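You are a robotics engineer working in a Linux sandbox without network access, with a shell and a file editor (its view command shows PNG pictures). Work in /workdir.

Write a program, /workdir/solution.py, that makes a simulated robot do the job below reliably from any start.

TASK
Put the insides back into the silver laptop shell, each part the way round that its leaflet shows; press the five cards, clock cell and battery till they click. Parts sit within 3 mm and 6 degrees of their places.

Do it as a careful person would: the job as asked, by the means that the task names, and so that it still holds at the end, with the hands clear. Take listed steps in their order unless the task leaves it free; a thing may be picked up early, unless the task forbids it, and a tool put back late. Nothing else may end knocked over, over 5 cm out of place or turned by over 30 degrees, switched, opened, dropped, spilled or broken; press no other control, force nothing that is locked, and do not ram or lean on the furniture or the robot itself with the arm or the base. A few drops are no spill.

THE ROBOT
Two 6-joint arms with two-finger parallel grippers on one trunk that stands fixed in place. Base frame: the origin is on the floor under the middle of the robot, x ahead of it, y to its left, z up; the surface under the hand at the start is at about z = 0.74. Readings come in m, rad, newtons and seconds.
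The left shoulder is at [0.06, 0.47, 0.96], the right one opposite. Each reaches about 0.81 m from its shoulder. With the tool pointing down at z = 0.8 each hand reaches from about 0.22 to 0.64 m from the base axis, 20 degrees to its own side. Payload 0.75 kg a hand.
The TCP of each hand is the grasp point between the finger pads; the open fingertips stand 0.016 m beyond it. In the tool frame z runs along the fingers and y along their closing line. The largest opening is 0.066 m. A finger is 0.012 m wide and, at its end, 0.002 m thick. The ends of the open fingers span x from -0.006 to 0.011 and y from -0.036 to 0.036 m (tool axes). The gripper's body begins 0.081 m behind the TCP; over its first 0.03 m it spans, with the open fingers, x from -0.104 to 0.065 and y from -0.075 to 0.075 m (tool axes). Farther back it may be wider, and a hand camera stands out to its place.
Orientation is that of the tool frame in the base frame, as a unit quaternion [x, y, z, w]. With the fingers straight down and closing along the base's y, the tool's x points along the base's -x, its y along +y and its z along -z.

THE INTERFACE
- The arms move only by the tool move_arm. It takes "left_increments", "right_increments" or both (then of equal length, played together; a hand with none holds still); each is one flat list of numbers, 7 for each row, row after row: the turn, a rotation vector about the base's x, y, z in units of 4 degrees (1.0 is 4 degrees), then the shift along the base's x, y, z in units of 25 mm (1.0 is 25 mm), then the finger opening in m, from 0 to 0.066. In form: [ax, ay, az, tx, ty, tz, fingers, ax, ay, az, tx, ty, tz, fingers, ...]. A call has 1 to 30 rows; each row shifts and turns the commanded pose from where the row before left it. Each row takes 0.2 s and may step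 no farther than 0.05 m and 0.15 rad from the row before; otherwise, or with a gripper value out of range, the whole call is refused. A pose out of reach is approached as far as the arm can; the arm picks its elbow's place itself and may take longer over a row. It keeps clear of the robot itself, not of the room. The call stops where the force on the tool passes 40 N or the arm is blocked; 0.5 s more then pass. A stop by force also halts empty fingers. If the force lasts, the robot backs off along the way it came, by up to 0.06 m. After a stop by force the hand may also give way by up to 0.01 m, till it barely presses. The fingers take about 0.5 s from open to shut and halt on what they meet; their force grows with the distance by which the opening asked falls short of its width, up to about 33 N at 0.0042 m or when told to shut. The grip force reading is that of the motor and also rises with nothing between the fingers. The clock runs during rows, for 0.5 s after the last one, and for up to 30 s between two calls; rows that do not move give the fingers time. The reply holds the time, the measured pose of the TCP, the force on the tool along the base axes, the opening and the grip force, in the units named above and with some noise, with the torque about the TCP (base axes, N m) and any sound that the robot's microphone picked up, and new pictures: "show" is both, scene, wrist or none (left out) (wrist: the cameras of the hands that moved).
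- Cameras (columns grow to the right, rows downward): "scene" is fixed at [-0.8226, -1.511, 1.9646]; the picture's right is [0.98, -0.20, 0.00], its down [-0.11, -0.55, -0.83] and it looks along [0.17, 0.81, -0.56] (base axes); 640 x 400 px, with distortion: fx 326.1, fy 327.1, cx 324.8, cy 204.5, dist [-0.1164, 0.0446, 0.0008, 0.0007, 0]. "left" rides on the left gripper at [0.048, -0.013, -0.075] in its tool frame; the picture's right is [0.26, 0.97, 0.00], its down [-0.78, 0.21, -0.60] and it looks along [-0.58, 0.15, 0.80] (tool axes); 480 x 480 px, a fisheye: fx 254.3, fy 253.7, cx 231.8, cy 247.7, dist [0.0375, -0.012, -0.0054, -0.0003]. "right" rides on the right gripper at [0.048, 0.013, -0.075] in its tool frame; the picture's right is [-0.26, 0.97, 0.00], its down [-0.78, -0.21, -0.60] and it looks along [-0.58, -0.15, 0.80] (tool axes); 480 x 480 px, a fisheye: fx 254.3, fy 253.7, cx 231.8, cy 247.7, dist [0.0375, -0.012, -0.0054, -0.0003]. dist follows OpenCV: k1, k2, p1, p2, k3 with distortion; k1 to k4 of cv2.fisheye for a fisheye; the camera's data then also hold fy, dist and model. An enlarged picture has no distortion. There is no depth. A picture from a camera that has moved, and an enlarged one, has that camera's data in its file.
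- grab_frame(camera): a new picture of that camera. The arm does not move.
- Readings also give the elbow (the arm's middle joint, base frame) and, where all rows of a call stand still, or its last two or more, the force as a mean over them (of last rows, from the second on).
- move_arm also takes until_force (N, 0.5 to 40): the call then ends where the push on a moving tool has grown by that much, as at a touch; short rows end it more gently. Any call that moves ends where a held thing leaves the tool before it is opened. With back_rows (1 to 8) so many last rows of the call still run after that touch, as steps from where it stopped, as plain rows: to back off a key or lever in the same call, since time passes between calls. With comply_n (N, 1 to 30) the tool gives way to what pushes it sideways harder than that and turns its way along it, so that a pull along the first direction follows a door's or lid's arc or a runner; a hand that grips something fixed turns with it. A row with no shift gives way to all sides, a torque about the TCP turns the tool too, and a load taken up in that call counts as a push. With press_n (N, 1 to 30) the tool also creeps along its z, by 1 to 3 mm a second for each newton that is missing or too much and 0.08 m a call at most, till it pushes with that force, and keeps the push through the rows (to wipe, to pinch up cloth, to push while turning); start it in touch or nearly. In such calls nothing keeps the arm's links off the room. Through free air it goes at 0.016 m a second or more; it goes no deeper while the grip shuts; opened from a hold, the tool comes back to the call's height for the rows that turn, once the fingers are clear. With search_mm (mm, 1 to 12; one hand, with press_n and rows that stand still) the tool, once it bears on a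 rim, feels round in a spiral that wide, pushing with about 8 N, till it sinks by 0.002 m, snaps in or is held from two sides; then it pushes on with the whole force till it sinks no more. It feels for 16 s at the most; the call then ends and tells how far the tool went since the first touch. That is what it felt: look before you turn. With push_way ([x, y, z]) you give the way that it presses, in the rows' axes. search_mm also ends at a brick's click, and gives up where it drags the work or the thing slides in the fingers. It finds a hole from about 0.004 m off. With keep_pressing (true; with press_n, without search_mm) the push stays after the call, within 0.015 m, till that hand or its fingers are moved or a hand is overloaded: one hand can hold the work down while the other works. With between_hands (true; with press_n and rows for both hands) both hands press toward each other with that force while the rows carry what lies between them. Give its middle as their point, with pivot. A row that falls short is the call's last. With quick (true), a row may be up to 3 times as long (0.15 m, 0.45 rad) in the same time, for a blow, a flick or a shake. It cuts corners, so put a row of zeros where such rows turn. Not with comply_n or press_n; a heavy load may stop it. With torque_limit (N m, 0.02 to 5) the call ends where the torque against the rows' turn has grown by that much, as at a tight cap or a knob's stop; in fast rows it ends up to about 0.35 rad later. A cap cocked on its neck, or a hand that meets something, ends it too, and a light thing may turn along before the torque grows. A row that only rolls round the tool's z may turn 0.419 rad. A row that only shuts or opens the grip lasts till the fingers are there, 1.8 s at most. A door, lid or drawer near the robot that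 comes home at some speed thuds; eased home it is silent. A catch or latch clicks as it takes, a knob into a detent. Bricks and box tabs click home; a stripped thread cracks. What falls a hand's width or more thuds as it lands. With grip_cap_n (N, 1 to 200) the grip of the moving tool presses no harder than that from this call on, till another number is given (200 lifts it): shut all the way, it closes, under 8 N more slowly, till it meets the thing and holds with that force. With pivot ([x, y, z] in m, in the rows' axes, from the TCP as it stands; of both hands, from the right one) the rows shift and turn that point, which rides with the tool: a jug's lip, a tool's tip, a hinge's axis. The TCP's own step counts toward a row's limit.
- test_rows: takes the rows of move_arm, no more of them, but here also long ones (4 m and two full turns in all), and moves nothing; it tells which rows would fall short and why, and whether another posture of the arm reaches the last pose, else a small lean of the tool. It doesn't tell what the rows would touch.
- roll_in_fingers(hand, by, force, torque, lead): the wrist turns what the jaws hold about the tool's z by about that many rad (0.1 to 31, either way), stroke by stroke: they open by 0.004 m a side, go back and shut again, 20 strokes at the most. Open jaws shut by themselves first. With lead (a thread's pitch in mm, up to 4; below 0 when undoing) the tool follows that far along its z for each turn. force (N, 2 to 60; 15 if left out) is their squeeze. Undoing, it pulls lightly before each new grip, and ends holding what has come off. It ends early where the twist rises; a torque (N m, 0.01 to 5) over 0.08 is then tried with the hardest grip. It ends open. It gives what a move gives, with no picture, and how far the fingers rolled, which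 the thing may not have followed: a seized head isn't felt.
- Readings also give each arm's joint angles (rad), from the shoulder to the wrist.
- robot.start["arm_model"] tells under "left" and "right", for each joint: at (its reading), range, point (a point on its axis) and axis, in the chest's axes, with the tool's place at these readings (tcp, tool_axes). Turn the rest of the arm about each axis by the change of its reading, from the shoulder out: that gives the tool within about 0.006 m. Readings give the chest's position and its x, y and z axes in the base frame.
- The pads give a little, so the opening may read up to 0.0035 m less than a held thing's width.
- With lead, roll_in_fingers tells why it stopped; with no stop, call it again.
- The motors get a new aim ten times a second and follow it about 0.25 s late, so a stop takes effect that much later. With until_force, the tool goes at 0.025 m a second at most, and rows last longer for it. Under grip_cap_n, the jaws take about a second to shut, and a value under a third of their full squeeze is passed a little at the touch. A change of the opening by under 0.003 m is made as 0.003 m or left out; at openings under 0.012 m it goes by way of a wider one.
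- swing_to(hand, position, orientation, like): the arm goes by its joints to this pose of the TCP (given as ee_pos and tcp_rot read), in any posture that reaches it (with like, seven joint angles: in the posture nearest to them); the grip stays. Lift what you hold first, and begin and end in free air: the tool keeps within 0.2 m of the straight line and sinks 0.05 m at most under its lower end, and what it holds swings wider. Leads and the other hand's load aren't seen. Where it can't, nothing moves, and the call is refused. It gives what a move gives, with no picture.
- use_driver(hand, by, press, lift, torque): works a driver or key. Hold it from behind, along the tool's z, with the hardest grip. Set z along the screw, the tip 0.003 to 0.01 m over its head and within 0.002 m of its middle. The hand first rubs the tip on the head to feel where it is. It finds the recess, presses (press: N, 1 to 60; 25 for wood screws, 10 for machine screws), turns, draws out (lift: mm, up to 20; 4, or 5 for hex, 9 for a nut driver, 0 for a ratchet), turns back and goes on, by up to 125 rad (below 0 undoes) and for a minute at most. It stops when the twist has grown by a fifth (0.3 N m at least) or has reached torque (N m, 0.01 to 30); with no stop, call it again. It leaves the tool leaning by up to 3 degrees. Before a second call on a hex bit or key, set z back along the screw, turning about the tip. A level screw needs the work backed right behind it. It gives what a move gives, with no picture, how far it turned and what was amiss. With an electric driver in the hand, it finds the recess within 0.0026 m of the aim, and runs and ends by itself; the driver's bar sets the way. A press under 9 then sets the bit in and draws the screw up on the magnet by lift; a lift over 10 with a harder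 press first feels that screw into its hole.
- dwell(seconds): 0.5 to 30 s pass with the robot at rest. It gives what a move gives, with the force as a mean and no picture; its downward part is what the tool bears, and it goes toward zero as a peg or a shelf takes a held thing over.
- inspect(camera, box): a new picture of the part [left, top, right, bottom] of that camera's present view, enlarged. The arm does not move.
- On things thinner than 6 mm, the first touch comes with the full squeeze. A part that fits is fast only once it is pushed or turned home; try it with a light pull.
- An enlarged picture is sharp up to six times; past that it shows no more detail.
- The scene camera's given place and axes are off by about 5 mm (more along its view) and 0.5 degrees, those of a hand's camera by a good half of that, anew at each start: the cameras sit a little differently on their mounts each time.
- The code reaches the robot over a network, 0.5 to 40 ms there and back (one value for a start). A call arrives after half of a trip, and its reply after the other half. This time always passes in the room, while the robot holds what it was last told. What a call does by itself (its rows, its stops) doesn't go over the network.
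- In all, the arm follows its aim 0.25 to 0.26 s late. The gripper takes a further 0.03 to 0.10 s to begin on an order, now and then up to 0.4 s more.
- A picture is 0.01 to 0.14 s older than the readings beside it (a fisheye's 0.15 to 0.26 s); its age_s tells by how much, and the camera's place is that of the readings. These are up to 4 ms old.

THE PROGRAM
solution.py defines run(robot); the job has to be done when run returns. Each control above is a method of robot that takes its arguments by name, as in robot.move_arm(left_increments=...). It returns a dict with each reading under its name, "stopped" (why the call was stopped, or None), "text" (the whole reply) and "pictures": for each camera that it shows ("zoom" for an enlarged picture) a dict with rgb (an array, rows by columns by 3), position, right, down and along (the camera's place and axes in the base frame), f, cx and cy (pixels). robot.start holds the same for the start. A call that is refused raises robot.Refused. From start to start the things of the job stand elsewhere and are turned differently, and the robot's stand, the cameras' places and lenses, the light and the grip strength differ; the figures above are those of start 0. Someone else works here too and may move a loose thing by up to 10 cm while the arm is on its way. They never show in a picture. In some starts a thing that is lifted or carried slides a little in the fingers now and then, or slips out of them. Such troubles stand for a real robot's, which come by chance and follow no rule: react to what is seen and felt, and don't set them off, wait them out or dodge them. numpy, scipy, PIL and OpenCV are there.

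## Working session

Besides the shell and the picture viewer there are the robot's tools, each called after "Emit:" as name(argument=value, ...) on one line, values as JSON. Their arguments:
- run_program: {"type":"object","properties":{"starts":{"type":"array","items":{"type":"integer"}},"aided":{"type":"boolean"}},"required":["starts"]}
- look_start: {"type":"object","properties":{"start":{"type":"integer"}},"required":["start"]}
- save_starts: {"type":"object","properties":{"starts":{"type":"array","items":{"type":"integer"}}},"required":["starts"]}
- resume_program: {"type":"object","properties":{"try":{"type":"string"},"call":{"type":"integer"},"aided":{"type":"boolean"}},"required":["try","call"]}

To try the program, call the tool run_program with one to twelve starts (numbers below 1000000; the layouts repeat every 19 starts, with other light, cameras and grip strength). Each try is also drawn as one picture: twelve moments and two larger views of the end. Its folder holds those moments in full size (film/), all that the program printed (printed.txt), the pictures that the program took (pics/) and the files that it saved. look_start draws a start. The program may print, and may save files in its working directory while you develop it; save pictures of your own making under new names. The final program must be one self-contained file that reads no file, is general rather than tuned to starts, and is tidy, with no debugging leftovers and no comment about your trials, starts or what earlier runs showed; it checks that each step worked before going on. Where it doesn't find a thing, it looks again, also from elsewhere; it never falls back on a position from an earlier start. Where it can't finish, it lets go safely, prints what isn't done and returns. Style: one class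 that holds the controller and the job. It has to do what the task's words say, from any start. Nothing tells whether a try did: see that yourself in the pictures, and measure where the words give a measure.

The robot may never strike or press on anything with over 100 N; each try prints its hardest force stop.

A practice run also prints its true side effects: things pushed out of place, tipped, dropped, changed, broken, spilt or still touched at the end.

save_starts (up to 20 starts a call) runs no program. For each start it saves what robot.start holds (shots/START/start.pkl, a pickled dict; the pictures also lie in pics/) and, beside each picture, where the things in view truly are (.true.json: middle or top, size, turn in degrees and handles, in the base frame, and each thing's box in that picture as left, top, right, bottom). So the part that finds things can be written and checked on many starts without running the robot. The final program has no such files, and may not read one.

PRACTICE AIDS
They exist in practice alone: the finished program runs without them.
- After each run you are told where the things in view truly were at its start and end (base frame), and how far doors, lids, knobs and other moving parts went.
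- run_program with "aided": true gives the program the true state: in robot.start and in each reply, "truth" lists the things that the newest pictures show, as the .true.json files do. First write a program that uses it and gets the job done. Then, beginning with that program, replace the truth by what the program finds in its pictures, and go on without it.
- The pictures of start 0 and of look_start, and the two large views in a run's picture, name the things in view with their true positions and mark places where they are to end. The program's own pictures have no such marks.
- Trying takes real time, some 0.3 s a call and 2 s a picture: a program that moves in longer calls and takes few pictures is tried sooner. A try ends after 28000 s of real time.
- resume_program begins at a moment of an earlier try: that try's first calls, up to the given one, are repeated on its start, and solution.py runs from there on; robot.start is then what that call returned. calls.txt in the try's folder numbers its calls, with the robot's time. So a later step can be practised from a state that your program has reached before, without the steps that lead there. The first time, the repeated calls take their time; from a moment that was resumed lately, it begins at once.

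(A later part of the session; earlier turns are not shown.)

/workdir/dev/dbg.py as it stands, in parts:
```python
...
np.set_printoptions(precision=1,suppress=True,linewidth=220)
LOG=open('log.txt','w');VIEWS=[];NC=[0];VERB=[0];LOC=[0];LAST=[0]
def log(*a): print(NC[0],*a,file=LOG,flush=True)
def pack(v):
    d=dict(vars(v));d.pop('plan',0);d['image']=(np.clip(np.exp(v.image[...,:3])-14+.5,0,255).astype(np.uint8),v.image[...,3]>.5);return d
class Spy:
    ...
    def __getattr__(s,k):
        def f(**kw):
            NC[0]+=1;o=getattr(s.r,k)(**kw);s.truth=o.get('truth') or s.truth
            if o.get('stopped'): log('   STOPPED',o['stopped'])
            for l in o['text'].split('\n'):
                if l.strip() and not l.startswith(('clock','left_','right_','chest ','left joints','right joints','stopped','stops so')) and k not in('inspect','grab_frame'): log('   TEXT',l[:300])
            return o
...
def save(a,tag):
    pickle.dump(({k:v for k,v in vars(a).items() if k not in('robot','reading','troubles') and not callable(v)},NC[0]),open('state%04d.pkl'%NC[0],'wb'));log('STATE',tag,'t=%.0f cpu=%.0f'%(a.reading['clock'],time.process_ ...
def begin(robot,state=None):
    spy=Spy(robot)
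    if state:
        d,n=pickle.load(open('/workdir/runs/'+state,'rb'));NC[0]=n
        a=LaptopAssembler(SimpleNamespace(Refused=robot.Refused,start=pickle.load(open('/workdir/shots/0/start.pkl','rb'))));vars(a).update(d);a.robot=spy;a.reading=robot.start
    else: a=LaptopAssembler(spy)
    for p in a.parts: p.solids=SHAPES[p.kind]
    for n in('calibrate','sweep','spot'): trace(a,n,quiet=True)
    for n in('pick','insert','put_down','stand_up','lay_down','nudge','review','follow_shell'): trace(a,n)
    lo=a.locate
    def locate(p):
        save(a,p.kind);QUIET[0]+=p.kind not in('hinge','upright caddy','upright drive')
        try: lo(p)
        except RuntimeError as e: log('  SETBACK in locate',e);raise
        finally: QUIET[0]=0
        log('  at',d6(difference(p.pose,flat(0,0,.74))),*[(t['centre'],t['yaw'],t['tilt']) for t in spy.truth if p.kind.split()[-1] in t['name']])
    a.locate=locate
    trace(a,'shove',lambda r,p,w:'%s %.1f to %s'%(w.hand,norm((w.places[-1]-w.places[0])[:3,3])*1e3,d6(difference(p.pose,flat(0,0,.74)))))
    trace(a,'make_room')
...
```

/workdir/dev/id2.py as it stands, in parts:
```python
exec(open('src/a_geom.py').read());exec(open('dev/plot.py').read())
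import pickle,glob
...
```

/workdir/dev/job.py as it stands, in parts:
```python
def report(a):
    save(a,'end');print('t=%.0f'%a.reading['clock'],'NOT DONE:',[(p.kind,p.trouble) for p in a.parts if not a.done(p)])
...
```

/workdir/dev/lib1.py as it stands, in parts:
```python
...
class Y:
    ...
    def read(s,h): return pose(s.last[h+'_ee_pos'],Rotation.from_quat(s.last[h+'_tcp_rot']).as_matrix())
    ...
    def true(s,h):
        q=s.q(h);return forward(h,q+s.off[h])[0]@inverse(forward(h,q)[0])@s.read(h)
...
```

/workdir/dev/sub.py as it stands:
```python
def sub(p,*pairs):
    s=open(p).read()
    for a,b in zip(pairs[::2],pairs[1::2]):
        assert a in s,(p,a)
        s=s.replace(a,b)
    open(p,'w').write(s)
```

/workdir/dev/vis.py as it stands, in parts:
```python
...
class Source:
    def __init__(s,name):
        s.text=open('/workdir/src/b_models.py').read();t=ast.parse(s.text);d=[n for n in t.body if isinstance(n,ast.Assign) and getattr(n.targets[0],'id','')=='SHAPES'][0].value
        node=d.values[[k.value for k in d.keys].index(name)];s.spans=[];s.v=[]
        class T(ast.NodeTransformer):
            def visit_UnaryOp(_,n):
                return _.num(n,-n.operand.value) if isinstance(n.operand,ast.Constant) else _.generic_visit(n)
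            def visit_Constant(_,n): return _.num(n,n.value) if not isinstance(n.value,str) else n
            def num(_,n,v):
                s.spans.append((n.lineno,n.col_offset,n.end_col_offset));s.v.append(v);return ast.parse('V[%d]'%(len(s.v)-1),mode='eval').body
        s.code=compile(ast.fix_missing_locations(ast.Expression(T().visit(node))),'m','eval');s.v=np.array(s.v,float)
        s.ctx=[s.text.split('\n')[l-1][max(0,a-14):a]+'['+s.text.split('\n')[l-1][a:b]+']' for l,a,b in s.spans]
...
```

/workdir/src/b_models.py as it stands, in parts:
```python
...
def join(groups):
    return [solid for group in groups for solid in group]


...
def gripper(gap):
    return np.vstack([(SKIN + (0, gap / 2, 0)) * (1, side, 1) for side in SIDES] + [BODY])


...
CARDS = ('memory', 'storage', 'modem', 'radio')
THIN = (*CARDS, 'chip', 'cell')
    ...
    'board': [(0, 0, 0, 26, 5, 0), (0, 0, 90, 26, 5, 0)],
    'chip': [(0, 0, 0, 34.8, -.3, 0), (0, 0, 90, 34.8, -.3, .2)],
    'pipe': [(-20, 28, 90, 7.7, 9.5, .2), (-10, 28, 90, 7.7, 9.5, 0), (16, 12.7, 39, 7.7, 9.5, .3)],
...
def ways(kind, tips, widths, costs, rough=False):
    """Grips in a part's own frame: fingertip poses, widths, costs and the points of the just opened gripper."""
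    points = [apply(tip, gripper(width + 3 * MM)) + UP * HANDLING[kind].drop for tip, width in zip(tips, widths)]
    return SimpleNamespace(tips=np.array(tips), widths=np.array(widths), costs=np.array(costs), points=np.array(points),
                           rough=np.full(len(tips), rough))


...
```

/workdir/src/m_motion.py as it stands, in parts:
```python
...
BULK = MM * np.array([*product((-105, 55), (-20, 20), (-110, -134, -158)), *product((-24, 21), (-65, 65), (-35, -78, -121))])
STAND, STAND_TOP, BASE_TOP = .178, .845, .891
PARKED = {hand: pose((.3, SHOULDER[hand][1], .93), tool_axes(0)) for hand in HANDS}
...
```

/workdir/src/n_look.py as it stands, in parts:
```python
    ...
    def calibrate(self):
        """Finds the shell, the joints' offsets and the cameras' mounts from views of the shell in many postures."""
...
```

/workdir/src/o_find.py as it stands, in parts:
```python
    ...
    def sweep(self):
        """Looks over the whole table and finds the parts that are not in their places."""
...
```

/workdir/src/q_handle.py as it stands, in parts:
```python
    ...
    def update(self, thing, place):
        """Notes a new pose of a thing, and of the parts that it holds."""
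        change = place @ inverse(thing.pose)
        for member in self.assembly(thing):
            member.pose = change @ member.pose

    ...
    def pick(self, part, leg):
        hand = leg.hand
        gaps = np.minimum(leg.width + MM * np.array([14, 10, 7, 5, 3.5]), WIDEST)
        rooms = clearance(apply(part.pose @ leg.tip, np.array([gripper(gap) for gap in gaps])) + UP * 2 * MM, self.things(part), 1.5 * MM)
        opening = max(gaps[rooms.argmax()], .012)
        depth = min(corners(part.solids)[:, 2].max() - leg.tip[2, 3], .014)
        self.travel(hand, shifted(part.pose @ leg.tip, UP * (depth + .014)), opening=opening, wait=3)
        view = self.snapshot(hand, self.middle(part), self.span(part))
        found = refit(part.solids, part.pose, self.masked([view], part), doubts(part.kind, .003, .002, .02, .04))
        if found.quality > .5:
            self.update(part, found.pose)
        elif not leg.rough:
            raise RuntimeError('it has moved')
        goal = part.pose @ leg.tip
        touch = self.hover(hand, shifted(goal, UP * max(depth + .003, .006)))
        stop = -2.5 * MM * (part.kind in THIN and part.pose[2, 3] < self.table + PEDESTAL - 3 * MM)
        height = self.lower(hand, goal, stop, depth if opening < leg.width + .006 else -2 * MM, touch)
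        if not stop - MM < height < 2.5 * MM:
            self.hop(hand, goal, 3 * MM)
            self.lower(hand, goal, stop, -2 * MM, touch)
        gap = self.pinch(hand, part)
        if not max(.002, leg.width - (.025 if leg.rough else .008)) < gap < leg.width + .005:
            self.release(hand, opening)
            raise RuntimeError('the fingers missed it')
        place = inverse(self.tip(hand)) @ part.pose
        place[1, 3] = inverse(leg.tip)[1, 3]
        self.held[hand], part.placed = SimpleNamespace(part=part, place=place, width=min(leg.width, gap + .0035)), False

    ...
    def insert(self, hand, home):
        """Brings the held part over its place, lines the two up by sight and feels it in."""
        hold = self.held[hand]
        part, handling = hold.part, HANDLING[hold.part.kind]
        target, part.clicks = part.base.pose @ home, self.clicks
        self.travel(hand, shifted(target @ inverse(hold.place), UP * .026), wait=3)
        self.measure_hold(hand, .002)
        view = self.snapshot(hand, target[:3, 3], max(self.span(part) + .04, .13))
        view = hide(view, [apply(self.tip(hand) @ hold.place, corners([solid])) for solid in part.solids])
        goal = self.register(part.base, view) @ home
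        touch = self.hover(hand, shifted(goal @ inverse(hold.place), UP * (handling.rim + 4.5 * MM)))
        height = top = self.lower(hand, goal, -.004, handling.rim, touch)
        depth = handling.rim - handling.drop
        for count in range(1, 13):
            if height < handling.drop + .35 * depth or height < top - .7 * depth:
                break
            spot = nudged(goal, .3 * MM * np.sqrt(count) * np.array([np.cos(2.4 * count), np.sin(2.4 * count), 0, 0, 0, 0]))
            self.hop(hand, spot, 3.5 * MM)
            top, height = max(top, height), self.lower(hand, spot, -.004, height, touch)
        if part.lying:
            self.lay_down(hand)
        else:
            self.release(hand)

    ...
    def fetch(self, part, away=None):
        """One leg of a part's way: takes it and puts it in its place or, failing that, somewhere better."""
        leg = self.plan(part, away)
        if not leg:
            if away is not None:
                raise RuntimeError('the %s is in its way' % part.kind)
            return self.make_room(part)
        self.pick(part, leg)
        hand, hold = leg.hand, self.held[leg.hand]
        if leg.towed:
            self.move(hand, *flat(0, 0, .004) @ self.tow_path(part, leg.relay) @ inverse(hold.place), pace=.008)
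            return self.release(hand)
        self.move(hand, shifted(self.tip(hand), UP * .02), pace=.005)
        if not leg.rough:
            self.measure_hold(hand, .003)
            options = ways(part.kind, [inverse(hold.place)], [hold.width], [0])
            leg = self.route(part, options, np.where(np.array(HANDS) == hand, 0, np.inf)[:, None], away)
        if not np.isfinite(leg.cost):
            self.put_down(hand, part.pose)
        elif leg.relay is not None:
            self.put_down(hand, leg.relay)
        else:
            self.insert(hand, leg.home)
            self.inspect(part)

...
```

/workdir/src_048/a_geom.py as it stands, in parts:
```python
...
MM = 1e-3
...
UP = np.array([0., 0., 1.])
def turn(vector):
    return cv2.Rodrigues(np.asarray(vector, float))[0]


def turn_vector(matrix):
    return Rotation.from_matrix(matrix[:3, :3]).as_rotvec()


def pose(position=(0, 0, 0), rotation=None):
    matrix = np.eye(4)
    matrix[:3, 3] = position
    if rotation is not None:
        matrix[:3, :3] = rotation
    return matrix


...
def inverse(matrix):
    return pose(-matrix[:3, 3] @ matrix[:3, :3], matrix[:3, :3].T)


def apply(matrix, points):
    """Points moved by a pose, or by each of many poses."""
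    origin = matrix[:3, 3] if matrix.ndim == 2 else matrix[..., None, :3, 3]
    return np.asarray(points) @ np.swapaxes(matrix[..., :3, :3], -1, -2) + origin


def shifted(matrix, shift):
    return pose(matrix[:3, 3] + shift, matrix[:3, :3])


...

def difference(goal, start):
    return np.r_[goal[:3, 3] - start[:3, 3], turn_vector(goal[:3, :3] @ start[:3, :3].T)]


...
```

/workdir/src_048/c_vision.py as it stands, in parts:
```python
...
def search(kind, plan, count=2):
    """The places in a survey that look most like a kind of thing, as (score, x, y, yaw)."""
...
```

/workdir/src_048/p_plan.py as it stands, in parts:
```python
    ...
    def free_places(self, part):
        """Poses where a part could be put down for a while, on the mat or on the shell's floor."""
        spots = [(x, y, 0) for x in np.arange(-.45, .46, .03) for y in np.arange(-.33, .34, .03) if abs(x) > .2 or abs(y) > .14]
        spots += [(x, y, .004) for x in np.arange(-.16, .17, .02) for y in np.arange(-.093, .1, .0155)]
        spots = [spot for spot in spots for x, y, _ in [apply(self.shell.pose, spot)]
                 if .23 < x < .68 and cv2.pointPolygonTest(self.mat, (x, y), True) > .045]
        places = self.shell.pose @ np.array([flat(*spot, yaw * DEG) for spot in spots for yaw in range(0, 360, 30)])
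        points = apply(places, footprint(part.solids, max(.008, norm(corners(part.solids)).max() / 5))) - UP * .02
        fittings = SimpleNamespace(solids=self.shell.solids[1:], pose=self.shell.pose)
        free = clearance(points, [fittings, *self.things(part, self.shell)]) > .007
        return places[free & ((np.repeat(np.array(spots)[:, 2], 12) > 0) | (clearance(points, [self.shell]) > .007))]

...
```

```bash
cd /workdir; python3 - <<'E'
import json,glob
seen=set()
for f in glob.glob('shots/*/pics/000_*.true.json'):
    for t in json.load(open(f))['things']:
        if t['name'] not in seen: seen.add(t['name']);print({k:v for k,v in t.items() if k not in('box',)})
E
awk '$1>=256 && $1<=322' runs/053_start2/log.txt | cut -c1-150; cat dev/sw.py; ls runs/053_start4/pics | head -80 | tr '\n' ' '
```

```text
{'name': 'silver laptop shell', 'centre': [0.363, 0.001, 0.749], 'size': [0.37, 0.245, 0.019], 'yaw': -93.0, 'tilt': 0, 'foot_top_z': [0.74, 0.759]}
{'name': 'blue main board', 'centre': [0.299, 0.289, 0.748], 'size': [0.145, 0.183, 0.016], 'yaw': -90.0, 'tilt': 0, 'foot_top_z': [0.74, 0.756]}
{'name': 'black blower', 'centre': [0.259, 0.488, 0.745], 'size': [0.06, 0.06, 0.01], 'yaw': -36.0, 'tilt': 0, 'foot_top_z': [0.74, 0.75]}
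{'name': 'disk caddy', 'centre': [0.384, 0.432, 0.745], 'size': [0.07, 0.1, 0.01], 'yaw': -99.0, 'tilt': 0, 'foot_top_z': [0.74, 0.749]}
{'name': 'slim disc drive', 'centre': [0.294, -0.334, 0.747], 'size': [0.129, 0.128, 0.014], 'yaw': -104.0, 'tilt': 0, 'foot_top_z': [0.74, 0.753]}
{'name': 'card reader', 'centre': [0.273, -0.478, 0.744], 'size': [0.06, 0.042, 0.008], 'yaw': 129.0, 'tilt': 0, 'foot_top_z': [0.74, 0.748]}
{'name': 'small port board', 'centre': [0.638, -0.456, 0.744], 'size': [0.026, 0.042, 0.008], 'yaw': 59.0, 'tilt': 0, 'foot_top_z': [0.74, 0.748]}
{'name': 'yellow charging jack', 'centre': [0.307, -0.228, 0.747], 'size': [0.012, 0.016, 0.015], 'yaw': -102.0, 'tilt': 0, 'foot_top_z': [0.74, 0.755]}
{'name': 'small speaker', 'centre': [0.654, 0.263, 0.746], 'size': [0.024, 0.038, 0.012], 'yaw': 102.0, 'tilt': 0, 'foot_top_z': [0.74, 0.752]}
{'name': 'left lid hinge', 'centre': [0.563, 0.481, 0.766], 'size': [0.034, 0.038, 0.052], 'yaw': 0.0, 'tilt': 0, 'foot_top_z': [0.74, 0.792]}
{'name': 'right lid hinge', 'centre': [0.688, 0.348, 0.766], 'size': [0.034, 0.038, 0.052], 'yaw': -163.0, 'tilt': 0, 'foot_top_z': [0.74, 0.792]}
{'name': 'copper heat pipe', 'centre': [0.489, 0.28, 0.746], 'size': [0.136, 0.066, 0.016], 'yaw': -97.0, 'tilt': 7, 'foot_top_z': [0.729, 0.763]}
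{'name': 'dual core chip', 'centre': [0.531, -0.464, 0.755], 'size': [0.035, 0.035, 0.004], 'yaw': -2.0, 'tilt': 0, 'foot_top_z': [0.753, 0.757]}
{'name': 'long battery block', 'centre': [0.558, 0.025, 0.749], 'size': [0.204, 0.044, 0.018], 'yaw': -79.0, 'tilt': 0, 'foot_top_z': [0.74, 0.758]}
{'name': 'memory card', 'centre': [0.538, -0.268, 0.754], 'size': [0.03, 0.068, 0.003], 'yaw': -92.0, 'tilt': 0, 'foot_top_z': [0.753, 0.756]}
{'name': 'storage card', 'centre': [0.528, -0.402, 0.754], 'size': [0.022, 0.042, 0.003], 'yaw': -87.0, 'tilt': 0, 'foot_top_z': [0.753, 0.756]}
256      fit ? q0.87 n399 [0.2 0.3 -0.2 | 0.0 0.1 0.1] z-0.1
256      fit board q0.98 n680 [-0.4 -0.7 -0.6 | 0.4 -0.0 -0.1] z-740.6
256      fit board q0.98 n681 [-0.4 -0.1 -0.4 | 0.1 -0.2 -0.1] z-740.6
256    inspect board True [-0.4 -0.7 -0.6 | 0.6 0.0 -0.1][-0.4 -0.7 0.0 | 0.0 0.0 -0.1]
256 STATE chip t=486 cpu=56
258   at [586.1 -461.0 15.4 | 0.1 -0.1 0.5] ([0.585, -0.461, 0.755], 1.0, 0)
258    route chip c0.9 right w35 tip[-0.   0.  -0.3] lean0 
258  > pick chip
261      fit chip q0.91 n666 [0.0 0.1 -0.1 | -0.7 -0.0 -0.1] z15.3
264    lower h -0.3 miss [ 0.1 -0.7  0.3  1.9] bear 2.3/5.4
265    pinch gap 34.2 F 9.4
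266    STOPPED stopped in row 4 (right hand): the held thing left the tool; the commanded pose is now the measured one
266 LETGO RuntimeError: it slipped out of the fingers
267  > follow_shell
269      fit ? q0.92 n721 [0.2 -0.4 -0.3 | 0.1 0.0 0.0] z-0.1
269 STATE chip t=508 cpu=57
271   at [583.2 -460.8 15.2 | 0.1 -0.1 0.5] ([0.582, -0.461, 0.755], 1.0, 0)
271    route chip c0.9 right w35 tip[-0.   0.  -0.3] lean0 
271  > pick chip
273      fit chip q0.90 n662 [0.2 -0.0 -0.2 | -0.7 -0.0 -0.1] z15.0
276    lower h -2.0 miss [1.8 0.1 2.  3. ] bear 2.8/5.6
277    hop miss [-1.7 -0.7 -0.4  1.3]
277    lower h 0.4 miss [-1.7 -0.7 -0.4  1.3] bear 1.3/5.6
278    pinch gap 34.2 F 10.5
279    STOPPED stopped in row 4 (right hand): the held thing left the tool; the commanded pose is now the measured one
279 LETGO RuntimeError: it slipped out of the fingers
280  > follow_shell
282      fit ? q0.92 n740 [-0.4 -0.0 -0.1 | 0.1 0.1 -0.0] z-0.0
282 STATE chip t=527 cpu=58
284   at [579.3 -460.9 15.3 | -0.1 0.1 0.8] ([0.578, -0.461, 0.755], 1.0, 0)
284    route chip c0.9 right w35 tip[-0.   0.  -0.3] lean0 
284  > pick chip
286      fit chip q0.89 n668 [0.2 0.0 0.0 | -0.5 -0.1 -0.1] z15.3
289    lower h 0.3 miss [ 0.  -0.  -0.3  0.4] bear 2.7/5.1
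290    pinch gap 34.2 F 10.9
292      fit chip q0.88 n591 [0.3 -0.2 -0.4 | 0.4 -0.3 0.2] z33.7
292    route chip c7.0 right w35 tip[-0.3  1.3 -1.7] lean1 RELAY [426.3 -257.5 0.1 | -0.0 -0.0 -92.3] 
292  > put_down right
298    lower h 1.8 miss [-0.3  0.3 -1.8  0.2] bear 8.3/5.5
301 STATE chip t=562 cpu=62
303   at [426.2 -257.5 4.7 | -0.5 0.0 -92.1] ([0.425, -0.257, 0.742], -92.0, 0)
303    route chip c0.8 right w35 tip[-0.   0.  -0.3] lean0 
303  > pick chip
305      fit chip q0.92 n708 [-0.1 -0.3 -1.8 | -0.4 0.3 -0.1] z2.9
318    lower h -2.6 miss [ 0.1  0.4  2.6 -0. ] bear 2.2/5.2
319    pinch gap 34.6 F 10.0
321      fit chip q0.90 n608 [0.2 0.7 -0.8 | 0.6 -0.1 -0.1] z20.8
321    route chip c7.0 right w35 tip[-0.2 -0.8 -2.2] lean1 RELAY [426.3 -257.5 0.1 | -0.0 -0.0 -92.3] 
321  > put_down right
exec(open('dev/vis.py').read())
def loadV(r):
    V,n,shell,truth=pickle.load(open(r+'/V.pkl','rb'));out=[]
    for d in V:
        rgb,m=d['image'];out.append(SimpleNamespace(**{**d,'image':np.dstack([tones(rgb),m.astype(np.float32)])}))
    l=0
    for v in out: l=v.light=daylight(v.image,l)
    return out,n,shell,truth
RUNS=['runs/032_start%d'%s for s in (0,1,2,4,5,6,7,8)]
NAMES={'shell':'shell','board':'main board','blower':'blower','caddy':'caddy','drive':'drive','reader':'reader','port':'port board','jack':'jack','speaker':'speaker','hinge':'hinge','pipe':'heat pipe','chip':'core chip','battery':'battery','memory':'memory','storage':'storage','modem':'modem','radio':'radio','cell':'cell'}
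def mosaic(V,step=.001):
    X,Y=np.meshgrid(np.arange(.85,.12,-step),np.arange(.8,-.72,-step),indexing='ij');P=np.dstack([X,Y,0*X+.748]);best=np.full(X.shape,-9.);out=np.zeros(X.shape+(3,),np.uint8)
    for v in V:
        im=sample(v.image,project(v,P));r=unit(P-v.camera[:3,3]);s=np.where(im[...,3]>.99,-r[...,2],-10);m=s>best;best[m]=s[m];out[m]=np.clip(np.exp(im[m][:,:3])-14,0,255)
    return out
REST={'chip':.0145,'memory':.0135,'storage':.0135,'modem':.0135,'radio':.0135,'cell':.0135}
def good_views(V,p,n=3):
    o=[]
    for v in V:
        u=project(v,p)
        if np.all(np.abs(u-240)<215) and v.image[int(u[1]),int(u[0]),3]>.5: o.append((unit(p-v.camera[:3,3])[2],v))
    return [v for _,v in sorted(o,key=lambda a:a[0])[:n]]
000_left.json 000_left.png 000_right.json 000_right.png 000_scene.json 000_scene.png 004_zoom.json 004_zoom.png 007_zoom.json 007_zoom.png 009_zoom.json 009_zoom.png 012_zoom.json 012_zoom.png 014_zoom.json 014_zoom.png 017_zoom.json 017_zoom.png 021_zoom.json 021_zoom.png 024_zoom.json 024_zoom.png 028_zoom.json 028_zoom.png 031_zoom.json 031_zoom.png 035_zoom.json 035_zoom.png 038_zoom.json 038_zoom.png 040_zoom.json 040_zoom.png 043_zoom.json 043_zoom.png 045_zoom.json 045_zoom.png 048_zoom.json 048_zoom.png 052_zoom.json 052_zoom.png 055_zoom.json 055_zoom.png 058_zoom.json 058_zoom.png 060_zoom.json 060_zoom.png 063_zoom.json 063_zoom.png 065_zoom.json 065_zoom.png 068_zoom.json 068_zoom.png 070_zoom.json 070_zoom.png 072_zoom.json 072_zoom.png 075_zoom.json 075_zoom.png 077_zoom.json 077_zoom.png 079_zoom.json 079_zoom.png 081_zoom.json 081_zoom.png 084_zoom.json 084_zoom.png 087_zoom.json 087_zoom.png 089_zoom.json 089_zoom.png 091_zoom.json 091_zoom.png 093_zoom.json 093_zoom.png 096_zoom.json 096_zoom.png 098_zoom.json 098_zoom.png 1000_zoom.json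 1000_zoom.png 
```

```bash
cd /workdir; for r in 053_start8 053_start6 048_start0 048_start1 048_start5 048_start7; do echo == $r; awk '/STATE chip/{f=1} /STATE (pipe|memory)/{f=0} f' runs/$r/log.txt | grep -e route -e lower -e inspect | tail -16 | tail -n +1 | cut -c1-100 | (if [ $r = 053_start8 ]; then head -8; else tail -4; fi); done
python3 - <<'E'
import re,glob,numpy as np
for f in sorted(glob.glob('runs/048_*/log.txt')+glob.glob('runs/053_*/log.txt')):
    o=[];L=open(f).read().split('\n');R=[]
    for l in L:
        m=re.search(r'route (memory|storage|modem|radio|chip|cell) c\S+ \S+ w\S+ tip\[(.*?)\] lean(\S+)',l)
        if m: R.append((m.group(1),float(m.group(2).split()[2])))
        if ' > pick' in l: pre=R[-1] if R else None;R=[];k=l.split()[-1];h=None
        m=re.search(r'lower h (\S+)',l)
        if m: h=float(m.group(1))
        if 'pinch' in l: hp=h
        if (' > insert' in l or ' > put_down' in l) and R and pre and pre[0]==k: o.append('%s %.1f/%.1f'%(k[:3],hp,R[-1][1]-pre[1]));pre=None
    print(f[5:15],'; '.join(o))
E
```

```text
== 053_start8
398    lower h -2.1 miss [-0.4  0.4  2.1 -6.3] bear 0.9/5.3
401    route chip c1.5 right w35 tip[0.2 2.8 0.3] lean18 
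419    lower h 1.8 miss [-0.4 -0.4 -1.8  5.1] bear 5.2/4.7
428    lower h 1.9 miss [-1.  -0.  -1.9 -4.9] bear 5.1/4.7
436    lower h 1.8 miss [-0.3 -1.  -1.8 -2.1] bear 5.5/4.7
440    lower h 2.0 miss [ 0.3  0.4 -2.   2.4] bear 4.7/4.7
443    lower h 1.9 miss [-0.8  0.1 -1.9 -7.9] bear 5.6/4.7
455    lower h 1.7 miss [ 0.2 -0.4 -1.7  1.7] bear 6.3/4.7
== 053_start6
207    lower h -0.0 miss [ 0.8  0.3  0.  -0.5] bear 2.3/5.3
210    route chip c1.1 right w35 tip[-0.1  2.3  1. ] lean18 
225    lower h 0.0 miss [-0.6 -1.5 -0.  -6.6] bear 5.5/5.0
230    inspect chip True [0.1 -0.2 0.3 | 0.8 0.2 0.2][0.1 -0.2 -0.0 | 0.0 0.0 0.2]
== 048_start0
244    lower h -0.3 miss [-0.1  0.3  0.3 -0.3] bear 2.7/5.0
247    route chip c0.8 right w35 tip[1.5 0.4 0.4] lean-12 
261    lower h -0.2 miss [-0.1  0.3  0.2 -7.6] bear 4.6/4.3
266    inspect chip True [0.1 -0.1 0.1 | 0.3 0.5 0.1][0.1 -0.1 0.0 | 0.0 -0.0 0.0]
== 048_start1
241    lower h 0.2 miss [-1.   0.1 -0.2 -0.4] bear 2.8/5.3
244    route chip c0.6 left w35 tip[-0.1  0.9  0.7] lean12 
256    lower h -0.7 miss [-0.3  0.6  0.7  2. ] bear 6.0/5.6
261    inspect chip True [0.4 -0.1 0.2 | 0.9 0.2 0.0][0.4 -0.1 0.0 | -0.0 -0.0 0.0]
== 048_start5
209    lower h 0.2 miss [ 0.3 -0.2 -0.2 -2.6] bear 3.2/5.3
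212    route chip c1.0 right w35 tip[-3.9  0.1  2.2] lean30 
230    lower h -0.1 miss [-0.1 -1.8  0.1 -4.8] bear 5.6/4.8
235    inspect chip True [-0.2 0.3 -0.5 | 0.1 -0.0 0.1][-0.3 0.3 0.0 | 0.0 -0.0 0.1]
== 048_start7
282    lower h -0.9 miss [ 0.  -1.1  0.9  3.7] bear 2.8/5.1
285    route chip c0.7 left w35 tip[ 0.1 -0.6 -0.5] lean0 
301    lower h -1.2 miss [ 0.3 -0.5  1.2  1.8] bear 5.9/5.3
306    inspect chip True [-0.2 -0.2 0.1 | 0.4 0.6 -0.1][-0.2 -0.2 -0.0 | 0.0 -0.0 -0.1]
048_start0 chi -0.3/-0.3; mem -1.7/-1.8; mem 0.2/0.0; mem -0.1/-0.3; mem 0.6/0.5; cel -0.5/-1.0; cel -0.1/-0.1; cel -0.2/-1.0; cel -0.7/-0.6; mod -0.4/-0.5; rad 0.3/0.4; sto 0.2/-0.5; sto -0.2/0.4; cel 0.1/-0.7; cel 0.2/0.3; cel 0.1/-2.1; cel 0.3/-0.4; cel -0.4/-0.9; cel -0.0/-0.1; cel -0.1/-0.2; cel -0.2/-2.3; cel -0.5/-0.9
048_start1 chi 0.1/0.3; chi 0.1/-1.6; chi 0.2/0.0; mem -0.3/-0.1; mem -0.4/0.0; mem 0.1/-0.2; mem 0.4/-0.3; cel -0.3/-1.3; mod 0.2/-0.5; mod -0.1/0.0; rad -0.5/-1.5; rad -0.0/-0.2; sto 0.3/-2.4; sto 0.8/0.4
048_start5 chi -1.9/-4.2; chi 0.2/0.0; mem 0.2/-2.2; mem 0.2/0.2; mem -0.5/-0.8; mem 0.1/-0.1; cel 0.0/-0.7; cel -0.1/-1.8; cel 0.4/-1.5; cel -0.7/-0.6; mod -0.6/-0.4; rad -0.5/-1.3; sto -0.4/-1.5
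048_start7 chi -0.1/-0.8; chi -0.9/-0.2; mem -0.3/-3.4; mem 0.0/0.4; mem 0.2/2.9; mem 0.4/1.0; mem -0.3/-1.4; mem -0.3/0.1; mem -0.5/-4.3; mem -0.6/0.0; mem 0.1/-0.1; cel 0.2/-0.2; mod -0.7/-1.5; rad -0.6/-1.2; sto -0.1/-1.2
053_start2 chi 0.3/-1.4; chi -2.6/-1.9; chi -2.1/-2.8; chi -2.2/-1.3; chi -2.2/-2.0; chi -2.6/-1.8; chi -2.3/-1.7; mem -0.1/-1.2; mem -0.1/0.0; mem 0.4/-0.3; mem 0.5/0.2; mod -0.5/-0.1; rad -0.1/0.3; sto 0.4/1.0; sto 0.1/1.5
053_start4 chi 0.0/-0.5; chi -2.2/-2.7; chi -2.8/-2.4; chi -2.2/-1.9; chi -2.0/-1.5; chi -2.2/-1.5; chi -2.3/-1.8; mem -1.2/-1.4; mem -0.4/-0.1; mem 0.2/0.2; mod -0.1/-0.7; rad -0.9/-1.6; sto 0.1/-1.0
053_start6 chi -0.0/-0.2; mem 0.2/-0.1; mem 0.1/-2.5; mem -0.5/-0.3; mod -0.1/-0.2; rad 0.4/0.4
053_start8 chi -0.8/-1.4; chi -2.1/-1.6; chi -2.4/-2.2; chi -1.8/-1.7; chi -1.9/-1.6; chi -2.1/-1.6; chi -1.7/-1.2; chi -2.1/-1.2; chi -2.1/-0.9; mem -0.3/-0.4; mem -0.1/0.4; cel 0.2/0.8; mod -0.1/-1.6; rad -0.5/-0.3; sto -0.5/-0.9
```

```bash
cd /workdir; cat > /tmp/e.py <<'E'
exec(open('dev/sub.py').read())
sub('src/a_geom.py','''def difference(goal, start):''','''def squared(matrix):
    """A pose rid of the rounding errors of many products."""
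    return pose(matrix[:3, 3], turn(turn_vector(matrix)))


def difference(goal, start):''')
sub('src/q_handle.py','member.pose = change @ member.pose','member.pose = squared(change @ member.pose)',
'(part.kind in THIN and part.pose[2, 3] < self.table','(part.kind in CARDS and part.pose[2, 3] < self.table',
'ways(part.kind, [inverse(hold.place)], [hold.width], [0])','ways(part.kind, [shifted(inverse(hold.place), UP * .9 * MM)], [hold.width], [0])',
'''        depth = handling.rim - handling.drop
        for count in range(1, 13):
            if height < handling.drop + .35 * depth or height < top - .7 * depth:
''','''        depth, overhang = handling.rim - handling.drop, -apply(inverse(hold.place), gripper(hold.width))[:, 2].min()
        for count in range(1, 13):
            if height < max(handling.drop + .35 * depth, overhang + .9 * MM) or height < top - .7 * depth:
''')
sub('src/b_models.py',"'chip': [(0, 0, 0, 34.8, -.3, 0), (0, 0, 90, 34.8, -.3, .2)]","'chip': [(0, 0, 0, 34.8, -.6, 0), (0, 0, 90, 34.8, -.6, .2)]")
sub('src/p_plan.py','if .23 < x < .68','if .245 < x < .68')
sub('src/m_motion.py','.178, .845, .891','.181, .845, .891')
sub('dev/dbg.py','''            NC[0]+=1;o=''','''            if NC[0]>LIMIT[0] or time.process_time()>LIMIT[1]: print('WATCHDOG');raise KeyboardInterrupt
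            NC[0]+=1;o=''','LOC=[0];','LOC=[0];LIMIT=[2100,700];',
'''    lo=a.locate
''','''    ch=a.chart
    a.chart=lambda V:(pickle.dump(([pack(v) for v in V],NC[0],a.shell.pose,spy.truth),open('V%04d.pkl'%NC[0],'wb')),ch(V))
    lo=a.locate
''')
E
python3 /tmp/e.py; cat > dev/full1.py <<'E'
def run(robot):
    a=begin(robot)
    try: a.run()
    except KeyboardInterrupt: pass
    report(a)
E
cat > dev/t35.py <<'E'
def run(robot):
    a=begin(robot);a.calibrate();a.sweep();save(a,'end');print('missing',[p.kind for p in a.parts if p.pose is None],'cpu %.0f'%time.process_time())
    chip,cell=[[p for p in a.parts if p.kind==k][0] for k in('chip','cell')]
    if chip.pose is not None and cell.pose is not None: print('cell rel chip',(inverse(chip.pose)@cell.pose)[:3,3]*1e3)
E
bash dev/mk.sh dev/dbg.py dev/job.py dev/t35.py
```

```text
1893 solution.py
```

Emit:
run_program(starts=[2,4,6,13,14,15,16,17,18,19], aided=true)

```text
start 2: the simulator could not run this start; take another

start 4: the simulator could not run this start; take another

start 6: the simulator could not run this start; take another

start 13: the program ran to its end; ended at 169 s after 81 calls; force stops 0; side effects: none; picture: runs/054_start13/film.png
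truly, at the start (base frame, m): silver laptop shell middle [0.365, 0.094, 0.749], turned -93.0 degrees; blue main board middle [0.365, 0.399, 0.748], turned -88.0 degrees; black blower middle [0.23, 0.606, 0.745], turned -101.0 degrees; disk caddy middle [0.368, 0.551, 0.745], turned -86.0 degrees; slim disc drive middle [0.289, -0.22, 0.747], turned -109.0 degrees; card reader middle [0.255, -0.388, 0.744], turned -39.0 degrees; small port board middle [0.342, -0.373, 0.744], turned -101.0 degrees; yellow charging jack middle [0.622, -0.403, 0.747], turned 106.0 degrees; small speaker middle [0.539, 0.168, 0.746], turned 3.0 degrees; left lid hinge middle [0.724, 0.394, 0.766], turned -167.0 degrees; small speaker middle [0.539, -0.073, 0.746], turned -25.0 degrees; right lid hinge middle [0.576, 0.264, 0.766], turned 90.0 degrees; copper heat pipe middle [0.524, 0.461, 0.753], turned -87.0 degrees; dual core chip middle [0.525, -0.385, 0.755], turned -3.0 degrees; long battery block middle [0.614, 0.081, 0.749], turned -95.0 degrees; memory card middle [0.534, -0.19, 0.754], turned -93.0 degrees
truly, at the end (base frame, m): silver laptop shell middle [0.365, 0.094, 0.749], turned -93.0 degrees; blue main board middle [0.365, 0.399, 0.748], turned -88.0 degrees; black blower middle [0.23, 0.606, 0.745], turned -101.0 degrees; disk caddy middle [0.368, 0.551, 0.745], turned -86.0 degrees; slim disc drive middle [0.289, -0.22, 0.747], turned -109.0 degrees; yellow charging jack middle [0.622, -0.403, 0.747], turned 106.0 degrees; small speaker middle [0.539, 0.168, 0.746], turned 3.0 degrees; left lid hinge middle [0.724, 0.394, 0.766], turned -167.0 degrees; small speaker middle [0.539, -0.073, 0.746], turned -25.0 degrees; right lid hinge middle [0.576, 0.264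, 0.766], turned 90.0 degrees; copper heat pipe middle [0.524, 0.461, 0.753], turned -87.0 degrees; dual core chip middle [0.525, -0.385, 0.755], turned -3.0 degrees; long battery block middle [0.614, 0.081, 0.749], turned -95.0 degrees; memory card middle [0.534, -0.19, 0.754], turned -93.0 degrees; memory card middle [0.531, -0.255, 0.754], turned 87.0 degrees; storage card middle [0.532, -0.318, 0.754], turned -93.0 degrees
missing [] cpu 91
cell rel chip [-87.9  70.2  -5.4]

start 14: the program ran to its end; ended at 179 s after 80 calls; force stops 0; side effects: none; picture: runs/054_start14/film.png
truly, at the start (base frame, m): silver laptop shell middle [0.432, -0.032, 0.749], turned -90.0 degrees; blue main board middle [0.322, 0.279, 0.748], turned -89.0 degrees; black blower middle [0.233, 0.424, 0.745], turned 159.0 degrees; disk caddy middle [0.351, 0.476, 0.745], turned 139.0 degrees; slim disc drive middle [0.321, -0.359, 0.747], turned -88.0 degrees; card reader middle [0.288, -0.474, 0.744], turned -90.0 degrees; small port board middle [0.22, -0.419, 0.744], turned 177.0 degrees; yellow charging jack middle [0.446, -0.522, 0.747], turned 15.0 degrees; left lid hinge middle [0.617, 0.198, 0.766], turned 89.0 degrees; small speaker middle [0.61, -0.274, 0.746], turned -174.0 degrees; right lid hinge middle [0.609, 0.399, 0.766], turned -106.0 degrees; copper heat pipe middle [0.576, 0.288, 0.751], turned 169.0 degrees; dual core chip middle [0.531, -0.458, 0.755], turned 0.0 degrees; long battery block middle [0.609, -0.012, 0.749], turned 81.0 degrees; memory card middle [0.531, -0.262, 0.754], turned -90.0 degrees; memory card middle [0.531, -0.327, 0.754], turned 90.0 degrees
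truly, at the end (base frame, m): silver laptop shell middle [0.432, -0.032, 0.749], turned -90.0 degrees; blue main board middle [0.322, 0.279, 0.748], turned -89.0 degrees; black blower middle [0.233, 0.424, 0.745], turned 159.0 degrees; disk caddy middle [0.351, 0.476, 0.745], turned 139.0 degrees; slim disc drive middle [0.321, -0.359, 0.747], turned -88.0 degrees; card reader middle [0.288, -0.474, 0.744], turned -90.0 degrees; yellow charging jack middle [0.446, -0.522, 0.747], turned 15.0 degrees; small speaker middle [0.702, 0.376, 0.746], turned -73.0 degrees; left lid hinge middle [0.617, 0.198, 0.766], turned 89.0 degrees; small speaker middle [0.61, -0.274, 0.746], turned -174.0 degrees; right lid hinge middle [0.609, 0.399, 0.766], turned -106.0 degrees; copper heat pipe middle [0.576, 0.288, 0.751], turned 169.0 degrees; dual core chip middle [0.531, -0.458, 0.755], turned 0.0 degrees; long battery block middle [0.609, -0.012, 0.749], turned 81.0 degrees; memory card middle [0.531, -0.262, 0.754], turned -90.0 degrees; memory card middle [0.531, -0.327, 0.754], turned 90.0 degrees
missing [] cpu 88
cell rel chip [-92.5  68.3   0.2]

start 15: the simulator could not run this start; take another

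start 16: the simulator could not run this start; take another

start 17: the program ran to its end; ended at 180 s after 81 calls; force stops 0; side effects: none; picture: runs/054_start17/film.png
truly, at the start (base frame, m): silver laptop shell middle [0.347, 0.046, 0.749], turned -94.0 degrees; blue main board middle [0.305, 0.342, 0.748], turned -94.0 degrees; black blower middle [0.256, 0.556, 0.745], turned -148.0 degrees; disk caddy middle [0.378, 0.511, 0.745], turned 72.0 degrees; slim disc drive middle [0.275, -0.262, 0.747], turned -155.0 degrees; card reader middle [0.357, -0.46, 0.744], turned 11.0 degrees; small port board middle [0.365, -0.391, 0.744], turned -2.0 degrees; yellow charging jack middle [0.601, -0.236, 0.747], turned -93.0 degrees; small speaker middle [0.625, 0.361, 0.746], turned -112.0 degrees; left lid hinge middle [0.567, 0.204, 0.766], turned 87.0 degrees; small speaker middle [0.591, -0.095, 0.746], turned -82.0 degrees; right lid hinge middle [0.693, 0.267, 0.766], turned -2.0 degrees; copper heat pipe middle [0.497, 0.392, 0.753], turned -90.0 degrees; dual core chip middle [0.535, -0.385, 0.755], turned 2.0 degrees; long battery block middle [0.55, 0.049, 0.749], turned -106.0 degrees; memory card middle [0.528, -0.189, 0.754], turned -88.0 degrees
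truly, at the end (base frame, m): silver laptop shell middle [0.347, 0.046, 0.749], turned -94.0 degrees; blue main board middle [0.305, 0.342, 0.748], turned -94.0 degrees; black blower middle [0.256, 0.556, 0.745], turned -148.0 degrees; disk caddy middle [0.378, 0.511, 0.745], turned 72.0 degrees; slim disc drive middle [0.275, -0.262, 0.747], turned -155.0 degrees; card reader middle [0.357, -0.46, 0.744], turned 11.0 degrees; small port board middle [0.365, -0.391, 0.744], turned -2.0 degrees; yellow charging jack middle [0.601, -0.236, 0.747], turned -93.0 degrees; small speaker middle [0.625, 0.361, 0.746], turned -112.0 degrees; left lid hinge middle [0.567, 0.204, 0.766], turned 87.0 degrees; small speaker middle [0.591, -0.095, 0.746], turned -82.0 degrees; right lid hinge middle [0.693, 0.267, 0.766], turned -2.0 degrees; copper heat pipe middle [0.497, 0.392, 0.753], turned -90.0 degrees; dual core chip middle [0.535, -0.385, 0.755], turned 2.0 degrees; long battery block middle [0.55, 0.049, 0.749], turned -106.0 degrees; memory card middle [0.528, -0.189, 0.754], turned -88.0 degrees
missing [] cpu 93
cell rel chip [-166.8  -11.4   -3.5]

start 18: the program did not end by itself; ended at 169 s after 80 calls; force stops 0; side effects: none; picture: runs/054_start18/film.png
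truly, at the start (base frame, m): silver laptop shell middle [0.437, -0.008, 0.749], turned -89.0 degrees; blue main board middle [0.41, 0.281, 0.748], turned -86.0 degrees; black blower middle [0.341, 0.518, 0.745], turned 134.0 degrees; disk caddy middle [0.439, 0.417, 0.745], turned -80.0 degrees; slim disc drive middle [0.342, -0.308, 0.747], turned -80.0 degrees; card reader middle [0.307, -0.44, 0.744], turned -84.0 degrees; small port board middle [0.411, -0.436, 0.744], turned -38.0 degrees; yellow charging jack middle [0.362, -0.505, 0.747], turned 8.0 degrees; small speaker middle [0.649, 0.149, 0.746], turned -56.0 degrees; left lid hinge middle [0.602, 0.208, 0.766], turned -180.0 degrees; small speaker middle [0.695, -0.305, 0.746], turned 38.0 degrees; right lid hinge middle [0.759, 0.328, 0.766], turned 139.0 degrees; copper heat pipe middle [0.644, 0.371, 0.747], turned 119.0 degrees; dual core chip middle [0.607, -0.451, 0.755], turned 8.0 degrees; long battery block middle [0.639, -0.086, 0.749], turned -71.0 degrees; memory card middle [0.581, -0.257, 0.754], turned -82.0 degrees
truly, at the end (base frame, m): silver laptop shell middle [0.437, -0.008, 0.749], turned -89.0 degrees; blue main board middle [0.41, 0.281, 0.748], turned -86.0 degrees; black blower middle [0.341, 0.518, 0.745], turned 134.0 degrees; disk caddy middle [0.439, 0.417, 0.745], turned -80.0 degrees; slim disc drive middle [0.342, -0.308, 0.747], turned -80.0 degrees; small port board middle [0.411, -0.436, 0.744], turned -38.0 degrees; small speaker middle [0.649, 0.149, 0.746], turned -56.0 degrees; left lid hinge middle [0.602, 0.208, 0.766], turned -180.0 degrees; small speaker middle [0.695, -0.305, 0.746], turned 38.0 degrees; right lid hinge middle [0.759, 0.328, 0.766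], turned 139.0 degrees; copper heat pipe middle [0.644, 0.371, 0.747], turned 119.0 degrees; dual core chip middle [0.607, -0.451, 0.755], turned 8.0 degrees; long battery block middle [0.639, -0.086, 0.749], turned -71.0 degrees; memory card middle [0.581, -0.257, 0.754], turned -82.0 degrees; memory card middle [0.59, -0.322, 0.754], turned 98.0 degrees; storage card middle [0.602, -0.383, 0.754], turned -82.0 degrees

start 19: the program ran to its end; ended at 183 s after 81 calls; force stops 0; side effects: none; picture: runs/054_start19/film.png
truly, at the start (base frame, m): silver laptop shell middle [0.413, 0.029, 0.749], turned 96.0 degrees; blue main board middle [0.376, 0.353, 0.748], turned -89.0 degrees; black blower middle [0.321, 0.521, 0.745], turned -95.0 degrees; disk caddy middle [0.444, 0.5, 0.745], turned -87.0 degrees; slim disc drive middle [0.39, -0.257, 0.747], turned -90.0 degrees; card reader middle [0.283, -0.407, 0.744], turned 92.0 degrees; small port board middle [0.433, -0.375, 0.744], turned -38.0 degrees; yellow charging jack middle [0.287, -0.315, 0.747], turned -154.0 degrees; small speaker middle [0.588, 0.287, 0.746], turned -88.0 degrees; left lid hinge middle [0.673, 0.413, 0.766], turned -49.0 degrees; small speaker middle [0.616, -0.101, 0.746], turned -66.0 degrees; right lid hinge middle [0.666, 0.35, 0.766], turned 83.0 degrees; copper heat pipe middle [0.56, 0.419, 0.753], turned -86.0 degrees; dual core chip middle [0.657, -0.416, 0.755], turned 5.0 degrees; long battery block middle [0.629, 0.092, 0.749], turned -76.0 degrees; memory card middle [0.639, -0.221, 0.754], turned -85.0 degrees
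truly, at the end (base frame, m): silver laptop shell middle [0.413, 0.029, 0.749], turned 96.0 degrees; blue main board middle [0.376, 0.353, 0.748], turned -89.0 degrees; black blower middle [0.321, 0.521, 0.745], turned -95.0 degrees; disk caddy middle [0.444, 0.5, 0.745], turned -87.0 degrees; slim disc drive middle [0.39, -0.257, 0.747], turned -90.0 degrees; card reader middle [0.283, -0.407, 0.744], turned 92.0 degrees; small port board middle [0.433, -0.375, 0.744], turned -38.0 degrees; yellow charging jack middle [0.287, -0.315, 0.747], turned -154.0 degrees; small speaker middle [0.588, 0.287, 0.746], turned -88.0 degrees; left lid hinge middle [0.673, 0.413, 0.766], turned -49.0 degrees; right lid hinge middle [0.666, 0.35, 0.766], turned 83.0 degrees; copper heat pipe middle [0.56, 0.419, 0.753], turned -86.0 degrees; dual core chip middle [0.657, -0.416, 0.755], turned 5.0 degrees; long battery block middle [0.629, 0.092, 0.749], turned -76.0 degrees; memory card middle [0.639, -0.221, 0.754], turned -85.0 degrees; memory card middle [0.645, -0.286, 0.754], turned 95.0 degrees
missing [] cpu 92
cell rel chip [-222.1   47.5   -3.8]
```

```bash
cd /workdir && ls && wc -l src/*.py && ps aux --sort=-%mem | head -8 && free -m && ls runs | tail -20
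```

```text
__pycache__
dev
pics
runs
shots
solution.py
src
src_048
start0
   144 src/a_geom.py
   338 src/b_models.py
   278 src/c_vision.py
   221 src/m_motion.py
   102 src/n_look.py
   107 src/o_find.py
    85 src/p_plan.py
   255 src/q_handle.py
   192 src/r_plates.py
    82 src/z_job.py
  1804 total
USER       PID %CPU %MEM    VSZ   RSS TTY      STAT START   TIME COMMAND
root         1  0.3  0.3  67392 14348 ?        S<Ll Dec27   2:14 /process_api --firecracker-init --addr 0.0.0.0:2024 --max-ws-buffer-size 32768 --block-local-connections --log-vsock-port 5002 --control-vsock-port 5001 --listen-vsock-port 2024 --tcp-readiness-only --auth-required
agent    29594  0.0  0.1   7112  4228 ?        R    01:30   0:00 ps aux --sort=-%mem
agent    29588  0.0  0.0   6084  3312 ?        S    01:30   0:00 bash /dev/fd/3
agent      444  0.0  0.0   6084  3296 ?        Ss   Dec27   0:00 bash /dev/fd/3
agent    29595  0.0  0.0   7696  3252 ?        S    01:30   0:00 head -8
agent    29589  0.0  0.0   5824  3020 ?        S    01:30   0:00 bash /dev/fd/3
               total        used        free      shared  buff/cache   available
Mem:            3984         369        3591          13         250        3614
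Swap:              0           0           0
048_start7
049_start7
050_start7
051_start0
052_start5
052_start7
053_start2
053_start4
053_start6
053_start8
054_start13
054_start14
054_start15
054_start16
054_start17
054_start18
054_start19
054_start2
054_start4
054_start6
```

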